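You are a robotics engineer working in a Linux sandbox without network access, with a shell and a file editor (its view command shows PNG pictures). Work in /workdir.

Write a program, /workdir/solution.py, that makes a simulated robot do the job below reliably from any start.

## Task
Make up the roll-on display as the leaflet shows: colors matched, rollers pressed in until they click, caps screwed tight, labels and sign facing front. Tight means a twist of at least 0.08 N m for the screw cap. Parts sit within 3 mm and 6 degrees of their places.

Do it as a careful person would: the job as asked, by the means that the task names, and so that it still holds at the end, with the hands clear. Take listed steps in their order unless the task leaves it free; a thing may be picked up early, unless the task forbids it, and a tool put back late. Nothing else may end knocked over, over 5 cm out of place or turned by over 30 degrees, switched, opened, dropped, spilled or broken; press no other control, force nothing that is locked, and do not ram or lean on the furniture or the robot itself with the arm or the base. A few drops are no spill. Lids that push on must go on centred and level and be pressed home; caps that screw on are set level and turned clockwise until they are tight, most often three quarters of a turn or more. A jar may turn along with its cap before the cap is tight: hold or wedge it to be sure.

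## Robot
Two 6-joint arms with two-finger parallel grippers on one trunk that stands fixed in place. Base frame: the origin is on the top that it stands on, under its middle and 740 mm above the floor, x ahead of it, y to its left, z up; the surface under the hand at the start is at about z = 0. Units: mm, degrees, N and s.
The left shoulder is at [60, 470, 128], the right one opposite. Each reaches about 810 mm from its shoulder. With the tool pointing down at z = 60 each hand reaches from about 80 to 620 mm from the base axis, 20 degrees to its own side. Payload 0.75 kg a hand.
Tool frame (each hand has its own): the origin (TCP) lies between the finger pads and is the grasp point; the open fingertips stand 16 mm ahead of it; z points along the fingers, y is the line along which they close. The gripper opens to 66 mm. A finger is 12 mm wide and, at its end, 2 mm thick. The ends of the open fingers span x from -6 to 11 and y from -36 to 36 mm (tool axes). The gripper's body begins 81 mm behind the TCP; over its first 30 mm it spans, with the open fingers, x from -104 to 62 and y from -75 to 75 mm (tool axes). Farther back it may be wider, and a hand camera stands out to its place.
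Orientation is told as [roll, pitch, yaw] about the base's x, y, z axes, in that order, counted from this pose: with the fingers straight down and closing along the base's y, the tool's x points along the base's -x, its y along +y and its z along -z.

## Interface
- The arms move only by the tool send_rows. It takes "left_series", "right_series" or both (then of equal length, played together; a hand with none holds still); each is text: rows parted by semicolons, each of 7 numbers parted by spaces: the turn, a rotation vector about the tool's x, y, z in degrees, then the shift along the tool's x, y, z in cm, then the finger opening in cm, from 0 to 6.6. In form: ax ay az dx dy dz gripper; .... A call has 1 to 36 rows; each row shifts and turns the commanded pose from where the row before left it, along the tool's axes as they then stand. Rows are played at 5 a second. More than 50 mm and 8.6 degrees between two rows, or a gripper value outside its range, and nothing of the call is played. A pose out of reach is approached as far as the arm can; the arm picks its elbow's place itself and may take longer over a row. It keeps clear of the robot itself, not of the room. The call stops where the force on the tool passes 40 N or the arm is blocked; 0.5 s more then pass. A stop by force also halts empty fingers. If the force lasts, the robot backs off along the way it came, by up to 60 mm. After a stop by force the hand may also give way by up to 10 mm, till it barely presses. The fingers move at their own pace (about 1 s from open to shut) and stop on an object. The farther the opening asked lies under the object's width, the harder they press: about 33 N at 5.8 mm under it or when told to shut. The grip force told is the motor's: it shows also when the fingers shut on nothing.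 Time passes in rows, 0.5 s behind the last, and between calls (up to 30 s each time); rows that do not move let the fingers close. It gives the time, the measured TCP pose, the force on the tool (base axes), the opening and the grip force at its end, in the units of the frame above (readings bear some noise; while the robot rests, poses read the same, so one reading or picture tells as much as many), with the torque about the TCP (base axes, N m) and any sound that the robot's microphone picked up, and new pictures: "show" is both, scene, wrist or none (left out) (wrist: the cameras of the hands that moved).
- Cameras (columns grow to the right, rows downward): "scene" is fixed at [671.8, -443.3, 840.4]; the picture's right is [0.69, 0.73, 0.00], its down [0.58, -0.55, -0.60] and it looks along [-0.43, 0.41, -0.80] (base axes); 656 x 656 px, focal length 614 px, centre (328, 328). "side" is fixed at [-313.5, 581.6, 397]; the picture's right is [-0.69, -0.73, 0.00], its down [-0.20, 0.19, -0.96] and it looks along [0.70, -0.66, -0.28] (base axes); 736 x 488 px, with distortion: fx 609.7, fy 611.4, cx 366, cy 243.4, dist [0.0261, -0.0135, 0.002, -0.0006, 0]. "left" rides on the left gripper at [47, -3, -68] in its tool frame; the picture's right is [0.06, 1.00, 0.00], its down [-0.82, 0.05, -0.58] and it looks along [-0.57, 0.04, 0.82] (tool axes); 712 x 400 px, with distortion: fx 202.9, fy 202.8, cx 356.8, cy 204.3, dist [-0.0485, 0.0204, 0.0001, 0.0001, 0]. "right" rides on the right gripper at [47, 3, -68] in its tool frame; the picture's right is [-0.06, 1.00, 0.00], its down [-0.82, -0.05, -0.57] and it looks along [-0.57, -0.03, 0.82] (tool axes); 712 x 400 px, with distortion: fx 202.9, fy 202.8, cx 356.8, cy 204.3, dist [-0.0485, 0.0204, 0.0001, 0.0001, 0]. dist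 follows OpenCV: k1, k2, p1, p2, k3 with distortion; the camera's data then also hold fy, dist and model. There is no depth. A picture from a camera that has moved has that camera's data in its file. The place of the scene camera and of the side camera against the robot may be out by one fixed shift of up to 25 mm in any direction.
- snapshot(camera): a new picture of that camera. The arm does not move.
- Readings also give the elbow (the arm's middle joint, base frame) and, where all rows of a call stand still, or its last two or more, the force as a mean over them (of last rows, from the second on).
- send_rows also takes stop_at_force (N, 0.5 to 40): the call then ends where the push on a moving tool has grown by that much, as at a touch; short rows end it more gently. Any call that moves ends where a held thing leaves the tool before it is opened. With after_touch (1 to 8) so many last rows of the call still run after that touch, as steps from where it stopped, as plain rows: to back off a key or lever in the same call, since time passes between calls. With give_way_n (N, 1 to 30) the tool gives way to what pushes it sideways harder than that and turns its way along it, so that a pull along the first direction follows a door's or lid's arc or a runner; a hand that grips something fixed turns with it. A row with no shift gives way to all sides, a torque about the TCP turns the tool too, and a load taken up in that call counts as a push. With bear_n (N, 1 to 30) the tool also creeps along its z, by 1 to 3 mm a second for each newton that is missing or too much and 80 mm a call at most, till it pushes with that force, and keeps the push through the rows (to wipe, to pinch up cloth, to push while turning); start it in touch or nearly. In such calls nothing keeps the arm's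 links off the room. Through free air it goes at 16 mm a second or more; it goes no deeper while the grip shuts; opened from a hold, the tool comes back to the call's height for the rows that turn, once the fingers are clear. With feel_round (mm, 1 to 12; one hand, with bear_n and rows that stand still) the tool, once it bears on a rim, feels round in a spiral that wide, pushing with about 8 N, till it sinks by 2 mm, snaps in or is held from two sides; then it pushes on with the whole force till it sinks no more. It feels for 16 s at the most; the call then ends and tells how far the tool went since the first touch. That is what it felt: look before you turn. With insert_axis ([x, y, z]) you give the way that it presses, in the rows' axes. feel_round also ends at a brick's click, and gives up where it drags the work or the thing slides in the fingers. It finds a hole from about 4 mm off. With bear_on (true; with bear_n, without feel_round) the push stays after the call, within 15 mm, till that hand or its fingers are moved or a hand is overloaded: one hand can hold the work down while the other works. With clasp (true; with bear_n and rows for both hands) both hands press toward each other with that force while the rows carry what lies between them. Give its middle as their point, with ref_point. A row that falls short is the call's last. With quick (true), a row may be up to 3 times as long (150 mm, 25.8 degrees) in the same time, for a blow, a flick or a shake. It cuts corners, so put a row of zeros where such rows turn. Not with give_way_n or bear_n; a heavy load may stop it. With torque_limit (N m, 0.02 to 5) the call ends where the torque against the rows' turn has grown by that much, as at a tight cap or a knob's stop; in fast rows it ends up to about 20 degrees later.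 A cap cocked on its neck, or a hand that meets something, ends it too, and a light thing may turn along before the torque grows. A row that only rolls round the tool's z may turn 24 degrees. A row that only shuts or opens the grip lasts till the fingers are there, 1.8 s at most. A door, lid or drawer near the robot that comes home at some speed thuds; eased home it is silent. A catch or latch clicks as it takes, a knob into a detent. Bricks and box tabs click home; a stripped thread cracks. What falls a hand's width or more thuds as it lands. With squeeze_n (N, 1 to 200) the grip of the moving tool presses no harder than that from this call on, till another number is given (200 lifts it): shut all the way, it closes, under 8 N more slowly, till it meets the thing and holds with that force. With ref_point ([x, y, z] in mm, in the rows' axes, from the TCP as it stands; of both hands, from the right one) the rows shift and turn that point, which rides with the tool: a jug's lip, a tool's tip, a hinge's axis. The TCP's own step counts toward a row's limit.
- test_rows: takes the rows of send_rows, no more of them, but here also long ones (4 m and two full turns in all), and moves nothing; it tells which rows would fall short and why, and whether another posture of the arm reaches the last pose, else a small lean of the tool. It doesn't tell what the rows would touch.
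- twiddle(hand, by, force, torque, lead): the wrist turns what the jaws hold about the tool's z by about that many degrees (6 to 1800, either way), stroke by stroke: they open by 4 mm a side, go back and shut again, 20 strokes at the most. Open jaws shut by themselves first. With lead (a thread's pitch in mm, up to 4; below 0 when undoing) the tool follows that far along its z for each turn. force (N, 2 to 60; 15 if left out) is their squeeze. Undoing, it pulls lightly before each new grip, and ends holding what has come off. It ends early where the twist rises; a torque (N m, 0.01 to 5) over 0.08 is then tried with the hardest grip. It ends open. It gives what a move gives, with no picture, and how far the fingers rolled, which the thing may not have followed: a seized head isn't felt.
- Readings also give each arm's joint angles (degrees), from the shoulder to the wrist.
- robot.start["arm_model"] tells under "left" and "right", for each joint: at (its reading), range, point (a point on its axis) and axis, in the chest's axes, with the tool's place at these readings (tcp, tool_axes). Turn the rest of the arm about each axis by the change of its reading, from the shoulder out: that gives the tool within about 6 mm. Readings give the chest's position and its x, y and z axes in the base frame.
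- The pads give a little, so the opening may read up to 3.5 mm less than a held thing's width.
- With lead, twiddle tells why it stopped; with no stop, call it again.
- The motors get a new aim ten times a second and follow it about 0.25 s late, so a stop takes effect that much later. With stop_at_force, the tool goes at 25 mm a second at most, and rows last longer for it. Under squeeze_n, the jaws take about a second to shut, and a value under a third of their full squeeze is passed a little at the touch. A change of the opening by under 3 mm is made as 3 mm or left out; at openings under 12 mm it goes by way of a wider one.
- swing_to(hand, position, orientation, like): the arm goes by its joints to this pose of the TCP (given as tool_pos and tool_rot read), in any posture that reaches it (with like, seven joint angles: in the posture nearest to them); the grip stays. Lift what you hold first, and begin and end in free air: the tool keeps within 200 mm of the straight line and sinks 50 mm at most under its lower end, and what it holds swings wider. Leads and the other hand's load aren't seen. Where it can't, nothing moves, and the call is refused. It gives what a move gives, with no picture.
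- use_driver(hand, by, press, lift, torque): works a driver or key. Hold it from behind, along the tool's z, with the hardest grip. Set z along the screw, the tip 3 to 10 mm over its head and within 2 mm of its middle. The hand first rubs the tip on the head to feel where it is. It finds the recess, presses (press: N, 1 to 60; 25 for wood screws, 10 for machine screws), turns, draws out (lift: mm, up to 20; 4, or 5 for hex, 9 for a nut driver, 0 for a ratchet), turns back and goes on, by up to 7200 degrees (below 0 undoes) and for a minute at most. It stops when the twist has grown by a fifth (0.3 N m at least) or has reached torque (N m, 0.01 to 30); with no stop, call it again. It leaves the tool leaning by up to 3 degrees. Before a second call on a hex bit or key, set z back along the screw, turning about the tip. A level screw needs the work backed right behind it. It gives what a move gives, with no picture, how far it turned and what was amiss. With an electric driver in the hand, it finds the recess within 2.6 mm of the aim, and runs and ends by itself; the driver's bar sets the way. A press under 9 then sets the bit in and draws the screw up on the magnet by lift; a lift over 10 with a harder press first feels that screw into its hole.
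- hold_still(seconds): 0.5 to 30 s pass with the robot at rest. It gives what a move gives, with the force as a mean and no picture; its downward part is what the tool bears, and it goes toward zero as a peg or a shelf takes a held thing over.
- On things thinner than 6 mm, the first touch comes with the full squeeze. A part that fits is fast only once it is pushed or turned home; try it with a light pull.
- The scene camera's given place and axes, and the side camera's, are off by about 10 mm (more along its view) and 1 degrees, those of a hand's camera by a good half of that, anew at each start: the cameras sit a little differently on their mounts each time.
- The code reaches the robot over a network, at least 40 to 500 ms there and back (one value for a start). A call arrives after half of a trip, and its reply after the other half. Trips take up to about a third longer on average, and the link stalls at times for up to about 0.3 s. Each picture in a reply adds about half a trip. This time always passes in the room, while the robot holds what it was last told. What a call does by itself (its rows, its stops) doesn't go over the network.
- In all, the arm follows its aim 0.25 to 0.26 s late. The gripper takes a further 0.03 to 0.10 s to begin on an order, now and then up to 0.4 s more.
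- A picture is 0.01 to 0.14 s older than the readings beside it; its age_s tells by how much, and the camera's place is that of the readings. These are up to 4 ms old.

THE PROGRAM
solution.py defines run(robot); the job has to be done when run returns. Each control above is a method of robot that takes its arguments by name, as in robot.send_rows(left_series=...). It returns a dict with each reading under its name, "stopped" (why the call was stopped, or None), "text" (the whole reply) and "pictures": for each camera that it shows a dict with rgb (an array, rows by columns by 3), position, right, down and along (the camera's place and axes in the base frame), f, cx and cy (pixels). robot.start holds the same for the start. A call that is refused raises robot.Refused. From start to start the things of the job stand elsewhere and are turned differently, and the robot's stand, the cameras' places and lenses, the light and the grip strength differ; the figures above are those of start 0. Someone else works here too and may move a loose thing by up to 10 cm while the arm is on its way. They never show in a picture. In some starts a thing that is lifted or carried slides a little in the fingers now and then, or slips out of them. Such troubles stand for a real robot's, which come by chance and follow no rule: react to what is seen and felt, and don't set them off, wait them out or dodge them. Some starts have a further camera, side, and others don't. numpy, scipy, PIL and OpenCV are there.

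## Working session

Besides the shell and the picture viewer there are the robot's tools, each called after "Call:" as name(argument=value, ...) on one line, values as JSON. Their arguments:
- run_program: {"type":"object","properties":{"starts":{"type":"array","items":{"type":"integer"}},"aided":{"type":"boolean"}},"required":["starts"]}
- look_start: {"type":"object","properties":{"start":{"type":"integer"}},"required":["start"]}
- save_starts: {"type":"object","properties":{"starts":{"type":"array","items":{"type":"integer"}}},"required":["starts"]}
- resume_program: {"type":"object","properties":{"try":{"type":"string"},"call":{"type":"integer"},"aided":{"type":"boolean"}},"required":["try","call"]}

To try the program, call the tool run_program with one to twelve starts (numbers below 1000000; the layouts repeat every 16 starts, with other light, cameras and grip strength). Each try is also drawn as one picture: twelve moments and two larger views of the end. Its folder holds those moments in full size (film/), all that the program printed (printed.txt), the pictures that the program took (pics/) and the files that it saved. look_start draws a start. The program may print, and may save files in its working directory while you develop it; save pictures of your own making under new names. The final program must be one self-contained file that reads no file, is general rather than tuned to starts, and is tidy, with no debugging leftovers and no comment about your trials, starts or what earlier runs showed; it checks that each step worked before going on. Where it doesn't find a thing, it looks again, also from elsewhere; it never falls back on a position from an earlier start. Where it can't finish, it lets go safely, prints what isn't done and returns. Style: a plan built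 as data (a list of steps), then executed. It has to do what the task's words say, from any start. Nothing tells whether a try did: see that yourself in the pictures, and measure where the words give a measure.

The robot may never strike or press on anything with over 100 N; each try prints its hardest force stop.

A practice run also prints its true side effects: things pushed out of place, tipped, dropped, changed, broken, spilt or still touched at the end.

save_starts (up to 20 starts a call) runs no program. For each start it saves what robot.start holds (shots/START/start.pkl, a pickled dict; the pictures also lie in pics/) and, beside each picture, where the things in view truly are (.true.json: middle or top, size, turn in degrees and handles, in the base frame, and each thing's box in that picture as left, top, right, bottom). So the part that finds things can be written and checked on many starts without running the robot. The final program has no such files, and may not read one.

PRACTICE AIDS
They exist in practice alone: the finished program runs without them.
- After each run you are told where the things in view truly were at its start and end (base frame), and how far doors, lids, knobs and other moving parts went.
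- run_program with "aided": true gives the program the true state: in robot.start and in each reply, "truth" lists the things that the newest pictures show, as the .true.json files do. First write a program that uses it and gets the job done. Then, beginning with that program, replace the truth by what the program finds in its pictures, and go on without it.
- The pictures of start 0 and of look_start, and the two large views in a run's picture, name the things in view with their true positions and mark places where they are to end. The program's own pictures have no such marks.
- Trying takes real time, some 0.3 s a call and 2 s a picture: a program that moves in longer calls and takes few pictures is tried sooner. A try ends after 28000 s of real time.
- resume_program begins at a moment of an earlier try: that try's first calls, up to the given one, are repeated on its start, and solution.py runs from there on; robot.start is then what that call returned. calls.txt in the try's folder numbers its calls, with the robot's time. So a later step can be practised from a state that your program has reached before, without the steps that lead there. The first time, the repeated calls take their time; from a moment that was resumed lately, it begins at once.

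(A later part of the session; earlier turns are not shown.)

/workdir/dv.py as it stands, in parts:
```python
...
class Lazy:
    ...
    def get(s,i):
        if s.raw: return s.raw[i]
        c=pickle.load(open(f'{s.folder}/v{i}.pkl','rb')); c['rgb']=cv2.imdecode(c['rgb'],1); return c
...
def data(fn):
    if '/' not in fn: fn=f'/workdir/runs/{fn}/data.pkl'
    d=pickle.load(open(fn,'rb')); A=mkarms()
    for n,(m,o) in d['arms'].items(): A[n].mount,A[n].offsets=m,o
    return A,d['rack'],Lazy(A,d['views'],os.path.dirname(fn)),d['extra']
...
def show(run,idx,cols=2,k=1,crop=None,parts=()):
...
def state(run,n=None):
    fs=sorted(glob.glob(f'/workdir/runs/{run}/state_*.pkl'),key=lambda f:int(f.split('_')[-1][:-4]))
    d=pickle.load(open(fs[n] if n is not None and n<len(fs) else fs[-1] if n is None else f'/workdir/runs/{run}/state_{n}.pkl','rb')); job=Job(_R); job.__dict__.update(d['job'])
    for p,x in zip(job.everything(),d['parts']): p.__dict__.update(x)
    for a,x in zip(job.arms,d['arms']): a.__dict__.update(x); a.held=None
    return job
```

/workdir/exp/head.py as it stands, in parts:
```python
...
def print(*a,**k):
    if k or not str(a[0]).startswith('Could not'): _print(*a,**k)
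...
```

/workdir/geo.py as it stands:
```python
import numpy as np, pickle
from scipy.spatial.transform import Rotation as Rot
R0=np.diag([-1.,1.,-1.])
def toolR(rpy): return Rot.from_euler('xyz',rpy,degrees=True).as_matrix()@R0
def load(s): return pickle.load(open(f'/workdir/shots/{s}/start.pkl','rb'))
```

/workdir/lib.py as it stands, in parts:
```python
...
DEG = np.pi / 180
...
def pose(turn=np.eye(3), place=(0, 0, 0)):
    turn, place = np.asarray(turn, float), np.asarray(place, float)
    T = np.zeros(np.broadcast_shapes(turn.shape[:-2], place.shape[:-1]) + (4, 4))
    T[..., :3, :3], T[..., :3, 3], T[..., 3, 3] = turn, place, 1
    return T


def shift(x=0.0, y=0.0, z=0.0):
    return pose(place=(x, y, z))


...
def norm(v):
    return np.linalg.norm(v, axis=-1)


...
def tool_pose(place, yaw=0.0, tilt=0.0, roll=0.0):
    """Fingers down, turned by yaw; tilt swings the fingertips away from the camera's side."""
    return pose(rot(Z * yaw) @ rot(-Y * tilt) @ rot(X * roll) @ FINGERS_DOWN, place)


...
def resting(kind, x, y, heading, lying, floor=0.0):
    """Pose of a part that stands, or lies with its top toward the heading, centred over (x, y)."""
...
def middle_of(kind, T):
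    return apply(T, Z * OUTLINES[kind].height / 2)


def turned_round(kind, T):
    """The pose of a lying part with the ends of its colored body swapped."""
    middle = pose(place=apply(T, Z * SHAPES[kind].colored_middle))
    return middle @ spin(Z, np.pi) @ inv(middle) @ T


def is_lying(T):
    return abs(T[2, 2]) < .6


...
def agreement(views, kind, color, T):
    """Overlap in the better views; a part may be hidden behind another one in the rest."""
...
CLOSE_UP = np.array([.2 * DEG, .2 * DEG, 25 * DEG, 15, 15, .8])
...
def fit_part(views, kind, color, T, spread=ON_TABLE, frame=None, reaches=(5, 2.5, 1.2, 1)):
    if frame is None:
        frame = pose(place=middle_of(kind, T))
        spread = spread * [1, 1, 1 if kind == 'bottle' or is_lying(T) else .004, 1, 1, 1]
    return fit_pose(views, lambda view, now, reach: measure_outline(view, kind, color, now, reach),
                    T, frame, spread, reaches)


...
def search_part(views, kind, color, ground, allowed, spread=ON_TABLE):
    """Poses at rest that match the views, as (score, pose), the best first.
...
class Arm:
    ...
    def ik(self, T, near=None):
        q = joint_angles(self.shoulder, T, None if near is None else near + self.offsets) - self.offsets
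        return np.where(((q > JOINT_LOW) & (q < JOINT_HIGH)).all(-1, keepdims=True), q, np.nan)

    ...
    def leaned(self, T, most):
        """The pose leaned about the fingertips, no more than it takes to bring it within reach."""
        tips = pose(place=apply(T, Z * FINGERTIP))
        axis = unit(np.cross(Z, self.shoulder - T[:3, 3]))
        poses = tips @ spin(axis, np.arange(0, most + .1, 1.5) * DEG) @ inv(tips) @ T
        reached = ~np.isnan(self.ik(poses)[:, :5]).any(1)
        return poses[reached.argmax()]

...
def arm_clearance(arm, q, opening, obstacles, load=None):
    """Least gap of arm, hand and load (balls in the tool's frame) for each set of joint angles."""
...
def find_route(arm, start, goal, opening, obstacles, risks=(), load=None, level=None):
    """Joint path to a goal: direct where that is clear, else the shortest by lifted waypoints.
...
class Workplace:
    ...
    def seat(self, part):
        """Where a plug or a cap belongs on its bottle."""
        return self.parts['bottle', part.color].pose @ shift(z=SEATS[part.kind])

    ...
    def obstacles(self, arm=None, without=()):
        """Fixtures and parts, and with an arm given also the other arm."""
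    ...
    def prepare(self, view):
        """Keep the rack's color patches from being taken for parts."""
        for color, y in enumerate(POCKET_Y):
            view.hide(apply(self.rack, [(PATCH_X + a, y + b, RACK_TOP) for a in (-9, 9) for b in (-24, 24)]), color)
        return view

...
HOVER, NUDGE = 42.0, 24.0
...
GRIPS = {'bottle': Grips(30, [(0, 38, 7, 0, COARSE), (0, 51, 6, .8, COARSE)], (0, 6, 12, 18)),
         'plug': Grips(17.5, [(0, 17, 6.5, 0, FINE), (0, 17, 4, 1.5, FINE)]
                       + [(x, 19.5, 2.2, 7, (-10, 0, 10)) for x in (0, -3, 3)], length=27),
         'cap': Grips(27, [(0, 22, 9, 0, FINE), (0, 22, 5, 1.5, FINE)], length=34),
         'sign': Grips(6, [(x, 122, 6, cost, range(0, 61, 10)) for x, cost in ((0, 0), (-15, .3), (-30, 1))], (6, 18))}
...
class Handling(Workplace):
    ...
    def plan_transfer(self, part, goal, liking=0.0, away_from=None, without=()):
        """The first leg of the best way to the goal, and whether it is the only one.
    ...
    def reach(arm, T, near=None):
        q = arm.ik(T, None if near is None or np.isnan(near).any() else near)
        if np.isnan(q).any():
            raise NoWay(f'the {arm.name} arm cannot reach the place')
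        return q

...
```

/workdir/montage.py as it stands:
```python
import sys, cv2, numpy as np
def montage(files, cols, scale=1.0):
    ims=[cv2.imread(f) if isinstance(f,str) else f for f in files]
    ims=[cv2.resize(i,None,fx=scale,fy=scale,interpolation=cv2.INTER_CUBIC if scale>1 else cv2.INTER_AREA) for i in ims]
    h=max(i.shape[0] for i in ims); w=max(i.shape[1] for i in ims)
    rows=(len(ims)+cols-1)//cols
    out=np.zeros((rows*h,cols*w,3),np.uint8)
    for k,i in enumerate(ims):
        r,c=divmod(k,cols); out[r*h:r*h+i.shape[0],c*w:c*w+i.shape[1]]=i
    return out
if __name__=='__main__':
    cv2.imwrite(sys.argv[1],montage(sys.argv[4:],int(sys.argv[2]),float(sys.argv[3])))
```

View /workdir/v/m1.png

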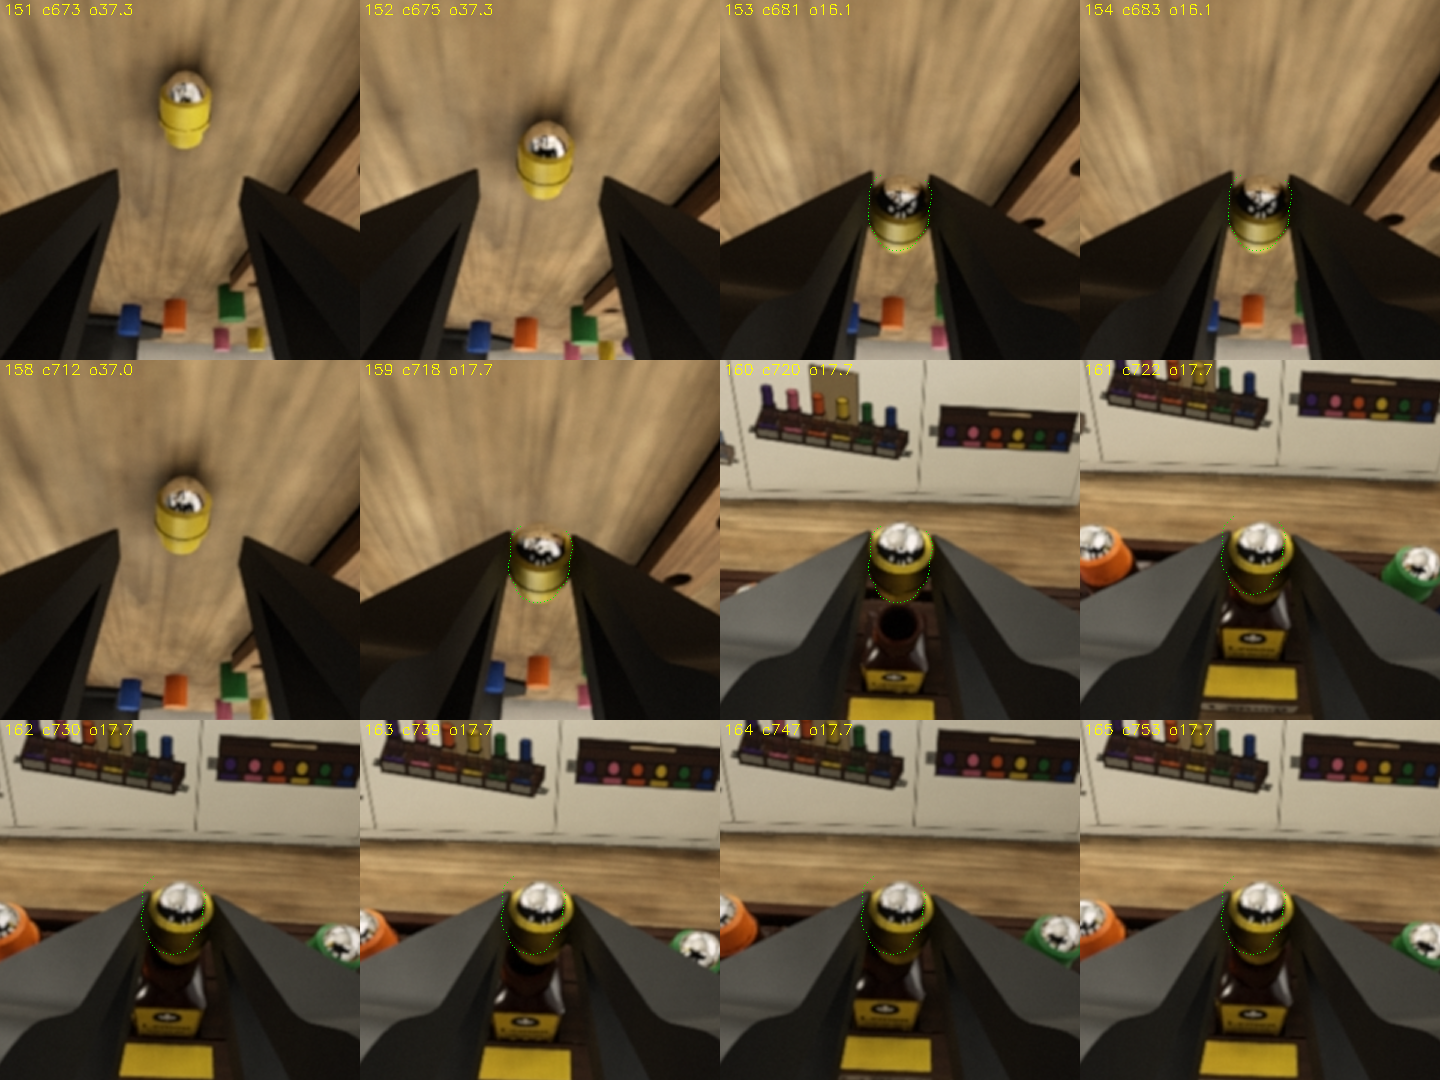

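```bash
cd /workdir && cat > t5.py <<'E'
from dv import *
import lib
job=state('032_start8',563); A,rack,V,extra=data('032_start8'); p=job.parts['plug',3]; arm=job.arms[1]
c=V.get(131); print(c['arm'],c['q']/DEG); 
a=job.arms[c['arm']=='right']; a.q=c['q']
if a is not arm: arm.q=arm.ik(tool_pose((300,-450,270)))
job.arms[0].q=job.arms[0].ik(tool_pose((300,450,270)))
print(p.middle,p.pose[:3,2])
for T in (p.pose,turned_round('plug',p.pose)):
    p.pose=T; leg,_=job.plan_transfer(p,job.seat(p),np.where(GRIPS['plug'].tilts<0,1.5,0))
    if leg.arm is arm:
        q=job.reach(arm,arm.leaned(shift(z=HOVER)@leg.source@leg.grip,12),arm.ik(leg.source@leg.grip)); print(q/DEG,[arm_clearance(arm,q,o,job.obstacles(arm)) for o in (66,40,24)],arm.q/DEG)
        for s in (arm.q,arm.ik(tool_pose((300,-450,270)))):
            try: print(np.array(find_route(arm,s,q,66,job.obstacles(arm)))/DEG)
            except NoWay as e: print(e)
E
timeout 200 python3 t5.py
```

```text
right [77.04 25.78 70.04  3.87 85.1  74.39]
[141.64   8.22   8.63] [-0.09  0.99 -0.07]
plan lemon plug right direct 4.17 grip 19 tilts [-14, 80] [348.15 -58.53  75.  ]
[ 81.92  42.49  58.39  -3.51  92.41 -15.72] [np.float64(4.3768200094995535), np.float64(4.3768200094995535), np.float64(4.3768200094995535)] [77.04 25.78 70.04  3.87 85.1  74.39]
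no clear way for the right arm
[[ 81.92  42.49  58.39  -3.51  92.41 -15.72]]
plan lemon plug left direct 3.9 grip 18 tilts [-24, 70] [348.15 -58.53  75.  ]
```

```bash
cd /workdir && f() { sed 's/np.float64//g; s/array//g; s/np\.//g; s/  */ /g' | cut -c1-${1:-130}; }; grep "^cal" runs/032_start9/out.txt | f; sed -n 66,100p runs/032_start9/out.txt | f 140;  grep -A12 "^nudge" runs/032_start9/out.txt | f; cat t3.py; cat > t5.py <<'E'
from dv import *
show('032_start9',[33,34,35,36],2,1.5,(136,576,0,330))
E
timeout 100 python3 t5.py
```

```text
cal [11, 13] [400.8 -85.2] [([-1.8, 0.5, -0.7, 2.3, -2.1, 5. ]), ([ 0.3, 0.4, -0.3, -2.6, 1.4, -2.3])]
 in hand [-0. -0.4 0. ] [ 0.3 -0.1 0.2] 16.0
 touch 3.0 [0.1 0. 2.8] [ 1.6 -3.1 0.2]
 touch 0.5 [0.3 0.5 0.1] [ 0.6 -1.7 1.3]
 touch -2.0 [ 0.4 -0.4 -2.6] [-0.1 1.7 -0.1]
 touch -4.5 [ 0.5 -1.4 -2.5] [ 0.9 -2.7 7. ]
 touch -7.0 [ 0.8 -1.9 -2.5] [ 0.6 -0.6 10.6]
clear? orange plug inf
 pic 33 call 101
locate orange plug [((0.7), ([479.2, 9. , 8.9]), True_), ((0.69), ([479.2, 8.5, 8.7]), True_)]
end -1.06
plan orange plug right relay 8.6 grip 46 tilts [16, 16] [193.3 48.3 10.1]
 pic 34 call 105
 refit orange plug 18 0.52
 hover end 0.7
 hover [-0. 0. -3.] [ 0.7 3.5 -0.3]
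 pic 35 call 108
 refit orange plug 17 0.58
 hover [-0. 0. 17.1] [ 1.6 -1.3 -0.5]
 at [-0.5 -0.5 -0.1] [-2.4 3.1 5.9] 25.701250865153966
 shut 0.0 23.9
TROUBLE move the orange plug out of the way | the grip on the orange plug is not right
clear? orange plug inf
 pic 36 call 125
missed? orange plug True
locate orange plug [((0.63), ([470.8, -8.9, 8.8]), True_), ((0.62), ([471.8, -8.7, 8.7]), True_)]
end -0.12
 pic 37 call 127
end 1.24
TROUBLE move the orange plug out of the way | the orange plug cannot be taken where it lies
clear? orange plug inf
 pic 38 call 132
locate orange plug [((0.7), ([470. , -2.3, 9. ]), True_), ((0.65), ([471.8, -2.8, 8.8]), True_)]
end 1.47
TROUBLE move the orange plug out of the way | the orange plug cannot be taken where it lies
clear? orange plug inf
nudge orange plug right 5.8 [ 0.7 -0.7 0. ] [-0.2 0.5 -0.8] [473.4 -3. 28.4]
 pic 308 call 1175
 refit orange plug 45 0.82
 hover end 3.3
 hover [-0. 0. 28.] [ 2.6 0.4 -0.6]
 pic 309 call 1177
 refit orange plug 31 0.89
 hover [-0. -0. -3.4] [-0.7 1.9 -0.7]
TROUBLE press in the orange roller | the right arm cannot reach along its line
 pic 310 call 1182
locate rose plug []
 pic 311 call 1184
 pic 312 call 1186
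from dv import *
import time
class Stop(Exception): pass
def ci(*a,**k): raise Stop
for run,c in (('031_start0',5),('031_start8',1),('031_start9',2),('031_start9',1)):
    job=state(run); job.sign.pose=None; p=job.parts['plug',c]; G=GRIPS['plug']; job.close_in=ci
    if c==1 and '9' in run: job=state(run,0); p=job.parts['plug',c]; p.pose=standing(399.3,56,0,8)
    try: t=time.time(); job.plan_transfer(p,None); print(time.time()-t)
    except NoWay as e:
        try: job.nudge(p)
        except Stop: print(time.time()-t)
        except NoWay as e: print(e)
```

View /workdir/v/m1.png

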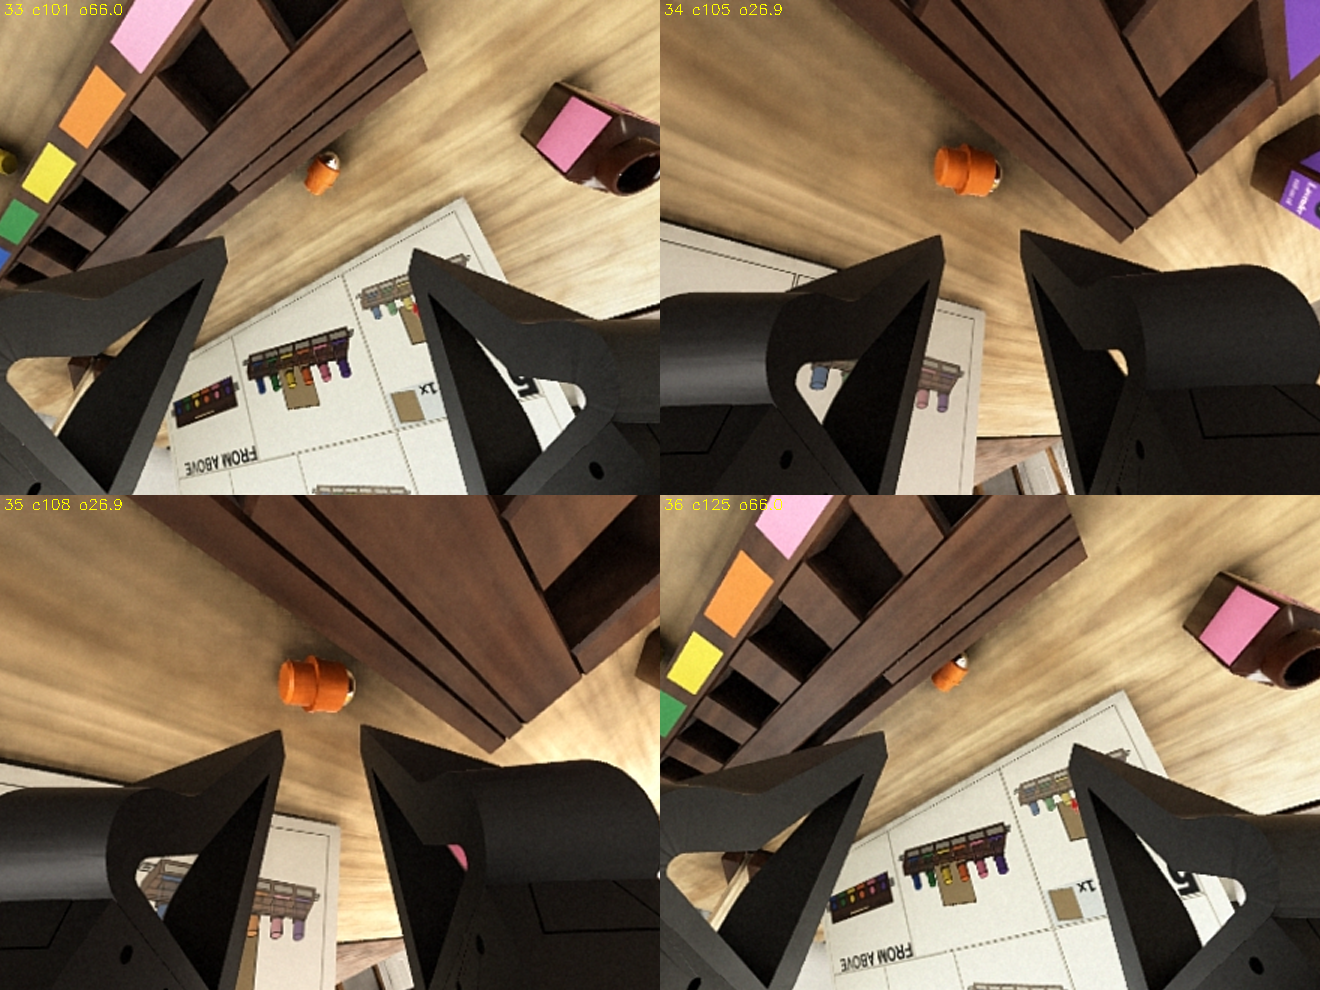

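```bash
cd /workdir && cat > t5.py <<'E'
from dv import *
import lib
A,rack,V,extra=data('032_start9'); job=state('032_start9',0); p=job.parts['plug',2]; print(p.middle,p.pose[:3,2])
for idx in ([33],[34],[35],[33,34],[36],[36,37],[38]):
    vs=[job.prepare(V[i]) for i in idx]; m=(479,9) if idx[0]<36 else (471,-5)
    f=search_part(vs,'plug',2,job.ground,lambda q:norm(q[:2]-m)<40,CLOSE_UP)
    print(idx,'search',[(round(s,2),round(np.arctan2(T[1,2],T[0,2])/DEG)) for s,T in f if is_lying(T)])
    m=middle_of('plug',f[0][1]); r=[]
    for h in range(0,360,30):
        T=fit_part(vs,'plug',2,resting('plug',*m[:2],h*DEG,True),CLOSE_UP)[0]; r.append((round(agreement(vs,'plug',2,T),2),round(np.arctan2(T[1,2],T[0,2])/DEG)))
    print('    all',sorted(r)[::-1][:7])
E
timeout 200 python3 t5.py | sed 's/np.float64//g'
```

```text
[478.81  14.91   9.03] [-0.32  0.94 -0.07]
[33] search [((0.7), -137), ((0.69), -86), ((0.69), -83)]
    all [((0.79), 105), ((0.76), 102), ((0.72), -133), ((0.71), -80), ((0.7), -137), ((0.69), -84), ((0.58), 141)]
[34] search [((0.91), 109), ((0.91), 110), ((0.9), 111)]
    all [((0.91), 110), ((0.91), 109), ((0.79), 88), ((0.76), -48), ((0.75), -46), ((0.75), -73), ((0.74), -81)]
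[35] search [((0.9), 109), ((0.9), 109), ((0.9), 110)]
    all [((0.9), 110), ((0.9), 109), ((0.78), -54), ((0.77), 82), ((0.75), -48), ((0.75), -77), ((0.7), -87)]
[33, 34] search [((0.9), 109), ((0.89), 110), ((0.89), 109), ((0.75), -78), ((0.74), -80), ((0.74), -50)]
    all [((0.9), 108), ((0.89), 107), ((0.76), 85), ((0.76), -62), ((0.75), -78), ((0.74), -50), ((0.74), -82)]
[36] search [((0.63), -135), ((0.62), -90), ((0.58), -149)]
    all [((0.64), 100), ((0.63), -85), ((0.63), -88), ((0.62), -141), ((0.6), -146), ((0.59), 84), ((0.58), 24)]
[36, 37] search [((0.65), 30), ((0.64), -87), ((0.64), -87), ((0.63), -93), ((0.63), -93), ((0.6), -142)]
    all [((0.75), 105), ((0.65), 95), ((0.65), 34), ((0.64), -89), ((0.63), 55), ((0.63), 24), ((0.63), -88)]
[38] search [((0.7), 103), ((0.65), 75), ((0.64), -85)]
    all [((0.71), 104), ((0.71), 102), ((0.64), 77), ((0.62), -91), ((0.59), -110), ((0.58), 140), ((0.58), -51)]
```

```bash
cd /workdir && f() { grep -v " pic " | sed 's/np.float64//g; s/array//g; s/np\.//g; s/int64//g; s/  */ /g' | cut -c1-${1:-130}; }; awk '/^plan sign/{p=1} p' runs/032_start8/out.txt | grep -v "rack \|refit" | f 150 | awk '!/sink/ || prev!~/x/ {print} {prev=$0}' | head -70; sed -n 425,443p runs/032_start2/out.txt | f
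```

```text
plan sign right direct 0.57 grip 1 tilts [10, 10] [392.4 -29.5 8. ]
 hover [ 0.1 -0.2 0.4] [1. 1.1 0. ]
 hover [ 0.1 -0.3 -0.2] [ 0. -0.2 -0.1]
 at [ 0.1 -0.1 -0. ] [ 0.4 -0.8 -0.4] 138.81182199251788
 shut 4.8 32.6
 in hand [ 0. -0. -0.] [0. 0. 0.] 4.8
 in hand [-0. -0. 0.] [-0. 0. -0.] 4.8
watch sign [145, 144, 149, 148, 88, 111, 113, 114, 121, 70, 105, 102, 85, 113, 50] [ 0.1 -0.7 -0.1 2.6 -2.6 1.8] 0.7
 sink 22.0 [ 0. 0.3 23.9] [4.1 5.5 1. ]
 sink 18.8 [ 0.8 0.8 23.8] [3.9 4.9 2.9]
 sink 15.7 [ 3.9 0.2 22.4] [ 2.1 -2.1 14.7]
 MISSED the hole sign
 in hand [ 0. -0. 0.] [ 0. -0. 0.] 4.8
watch sign [140, 133, 132, 144, 124, 142, 141, 141, 110, 97, 128, 137, 112, 132, 75] [ 0.2 0.9 0.3 -2. 2.5 -2.7] 0.65
 sink 22.0 [ 0. 2.6 23.9] [ 0.9 1.2 -0.9]
 sink 18.8 [ 0.8 1.9 20.2] [2.3 3. 8.4]
 sink 15.7 [ 1.2 2. 20. ] [3.6 2.1 9.4]
 sink 12.5 [ 2.1 2.1 19.7] [-1.4 -4.8 9.5]
 MISSED the hole sign
 in hand [-0. 0. -0.] [ 0. -0. 0.] 4.8
watch sign [146, 139, 135, 85, 92, 147, 143, 143, 138, 81, 127, 110, 125, 49, 77] [ 0.7 -0. -0. -0.1 2.2 0. ] 0.65
 sink 21.7 [-0.4 -2.1 21.1] [5.1 5.5 2. ]
 sink 18.6 [ 0.5 0.1 20.6] [-4.5 -3.5 1.5]
 sink 15.6 [ 0.5 1.3 19.6] [1.2 3.9 8.3]
 sink 12.5 [ 0.4 4.7 18.5] [ 1.6 5.5 12.9]
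 MISSED the hole sign
 in hand [-0. -0. 0.] [ 0. 0. -0.] 4.8
watch sign [137, 128, 84, 138, 73, 132, 145, 79, 132, 78, 111, 116, 66, 106, 59] [-3.8 -0.2 -0.2 1.8 -8.8 0. ] 0.6
 sink 20.5 [-0.9 0.2 20.9] [3.2 4.5 2.1]
 sink 17.8 [-0.3 0.7 20.6] [-4.3 -6.7 5.2]
 sink 15.2 [ 0.3 1.2 20.2] [ 3.5 3.6 10.5]
 MISSED the hole sign
 in hand [ 0. -0. 0.] [0. 0. 0.] 4.8
watch sign [149, 142, 149, 150, 72, 141, 150, 146, 149, 61, 113, 115, 122, 123, 54] [-0.9 0.2 0.4 -1.6 -1.5 0.2] 0.6
 sink 20.5 [ 1.6 -1. 19.6] [2.9 2.2 0. ]
 sink 17.8 [ 1.2 -1.2 17.8] [0.6 0. 0.2]
 sink 15.2 [ 1.5 -0.7 16.4] [1.7 2.3 1.5]
 sink 12.5 [ 1.5 -0. 15.6] [0.3 1.4 1.4]
 touch 13.0 [ 0.5 -0.8 10.3] [4.3 5.1 0.5]
 touch 10.5 [ 0.3 -0. 10.4] [ 0.7 -2.2 1. ]
 touch 8.0 [ 0.7 -0.4 4.1] [ 1. 0. -0.3]
 touch 5.5 [-0.3 -1.9 3.6] [ 5.8 5.2 -0.2]
 touch 3.0 [0.4 0.2 3.8] [ 0.8 -2.1 0. ]
 touch 0.5 [ 0.7 0.7 -0.3] [ 1.7 -0.5 2.1]
 touch -2.0 [ 0.8 0.6 -1.3] [-2.9 -4.4 1. ]
 touch -4.5 [ 2.7 1.5 -1.7] [-0.1 -0.3 8.8]
 touch -7.0 [ 3.1 2.2 -1.8] [ 2. -0.6 15.6]
watch sign [116, 97, 81, 49, 59] [ 0. -0.2 -0.4 0.7 0.2 -2.8] 0.6
sign off [0.4 0.1 2.8]
===== stand the sign in its slot call 1330 wall 1468
END []
 sink 0.9 [0.2 0.1 2.7] [-0.1 -2.6 2.7]
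 touch 0.40000000000000036 [0.2 0.1 2.7] [ 0. -1.1 3.7]
 touch -2.0999999999999996 [0.1 0.3 2.7] [ 0.4 -1.1 5.2]
put on orange plug 2.7
 refit orange plug 14 0.72
 hover [0. 0. 0.] [ 1.3 -0.4 -0.2]
 refit orange plug 17 0.68
 hover [-0. -0. 0.] [-0.1 -0.2 -0. ]
 at [ 0.2 -0.2 0.1] [-0.3 0.8 -4.5] 101.93138076838135
press 0 24 -0.2 [-3.2 6.4 25.6] 
press 0 30 -0.1 [-5.3 9.4 31.1] 
 refit orange bottle 35 0.75
 refit orange plug 24 0.81
gap orange plug [-0.5 -0.8 -0. -0.1 0.1 1.3] bottle [-0.1 -0.5 -0.2 3. -0.6 -1. ] elev 32
TROUBLE press in the orange roller | the orange plug did not click home
```

```bash
cd /workdir && f() { grep -v " pic " | sed 's/np.float64//g; s/array//g; s/np\.//g; s/int64//g; s/  */ /g' | cut -c1-${1:-130}; }; grep "find juniper bottle" runs/032_start3/out.txt | head -1 | f; sed -n 250,560p runs/032_start3/out.txt | grep -v "^  File\|^    \|refit\|touch\|sink\|^$\|hover\|TypeErr" | awk '/===== stand the juniper/{exit} {print}' | f 120 | head -90
```

```text
find juniper bottle 0.76 (([ 96.3, 231.3, 38.2]), False_)
locate juniper bottle [((0.71), ([100. , 237. , 14.3]), True_), ((0.71), ([ 96. , 230.1, 37.3]), False_)]
end 0.0
end 0.0
end 0.75
end 1.01
logo [ 0. nan nan nan]
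TROUBLE stand the juniper bottle in its pocket | Traceback (most recent call last):
missed? lavender plug False
locate lemon bottle [((0.85), ([199.5, -0.6, 37.9]), False_), ((0.59), ([193.3, 6. , 14.4]), True_)]
logo [nan 0. 0. nan]
logo [ 0. 0. 0. nan]
plan lemon bottle right direct 1.18 grip 3 tilts [0, 0] [ 401.2 -106.2 8. ]
 at [0.2 0.1 0.1] [ 0.4 -0.5 -0.8] 46.222043047489805
 shut 29.2 29.5
 held [(0.76)] 35
 in hand [ 0.2 0.4 -0. ] [-0.8 -0.1 -0.1] 29.2
 held [(0.66)] 16
 SLID 0.77
 in hand [0.1 6.8 0.1] [0.6 0. 6.8] 29.2
 held [(0.68)] 33
 SLID 0.78
 in hand [ 0. -6.8 -0.1] [ 0.1 -0. -6.5] 29.2
 rack 15 [ 2.4 -0.2 0. ]
 rack 83 [ 0. -0.2 -0.2]
check bottle (([ 0. , -0. , 0.4]), ([ 1.5, 0.7, -0.6]), ([ 1., nan, nan, nan]))
===== stand the lemon bottle in its pocket call 367 wall 367
locate juniper bottle []
find juniper bottle 0.55 None
find juniper bottle 0.64 (([ 314.2, -408.9, 38. ]), False_)
locate juniper bottle []
find juniper bottle 0.55 None
find juniper bottle 0.66 (([ 95.6, 230.9, 38.6]), False_)
locate juniper bottle [((0.69), ([100.9, 235.3, 14.3]), True_), ((0.69), ([100.2, 237.6, 14.1]), True_)]
end 0.0
end 0.0
end -0.59
end -1.07
end 1.07
logo [ 0. nan nan nan]
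TROUBLE stand the juniper bottle in its pocket | Traceback (most recent call last):
locate juniper bottle []
find juniper bottle 0.55 None
find juniper bottle 0.63 (([ 95.6, 231.3, 38.5]), False_)
locate juniper bottle [((0.71), ([100.5, 235.4, 14.3]), True_), ((0.7), ([100.7, 235.5, 14.1]), True_)]
end 0.0
end 0.0
end -0.56
end -1.0
end 1.02
logo [ 0. nan nan nan]
TROUBLE stand the juniper bottle in its pocket | Traceback (most recent call last):
locate juniper bottle []
find juniper bottle 0.55 None
find juniper bottle 0.63 (([ 307.9, -411.4, 38. ]), False_)
missed? juniper bottle True
locate juniper bottle []
find juniper bottle 0.55 None
find juniper bottle 0.57 (([ 94.2, 230.5, 37.7]), False_)
locate juniper bottle [((0.73), ([100.2, 235.2, 14.4]), True_), ((0.73), ([100.1, 237.1, 14.4]), True_)]
end 0.0
end 0.0
end -0.51
end -0.99
end -0.99
end -0.91
TROUBLE stand the juniper bottle in its pocket | it is not clear which way the juniper bottle faces
locate juniper bottle []
find juniper bottle 0.55 None
find juniper bottle 0.63 (([ 306.6, -410.1, 38.1]), False_)
missed? juniper bottle True
locate juniper bottle []
find juniper bottle 0.55 None
find juniper bottle 0.65 (([ 95.6, 230.8, 38.4]), False_)
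locate juniper bottle [((0.7), ([100.3, 237.2, 14.2]), True_), ((0.7), ([100.7, 235.5, 14.3]), True_)]
end 0.0
end 0.0
end 0.53
end 0.53
end 1.1
logo [ 0. nan nan nan]
TROUBLE stand the juniper bottle in its pocket | Traceback (most recent call last):
locate juniper bottle []
find juniper bottle 0.55 None
find juniper bottle 0.72 (([ 311.1, -410.7, 38. ]), False_)
locate juniper bottle []
find juniper bottle 0.55 None
find juniper bottle 0.63 (([ 314.4, -409.4, 38. ]), False_)
locate juniper bottle []
find juniper bottle 0.55 None
find juniper bottle 0.62 (([ 95.7, 230.9, 38.7]), False_)
```

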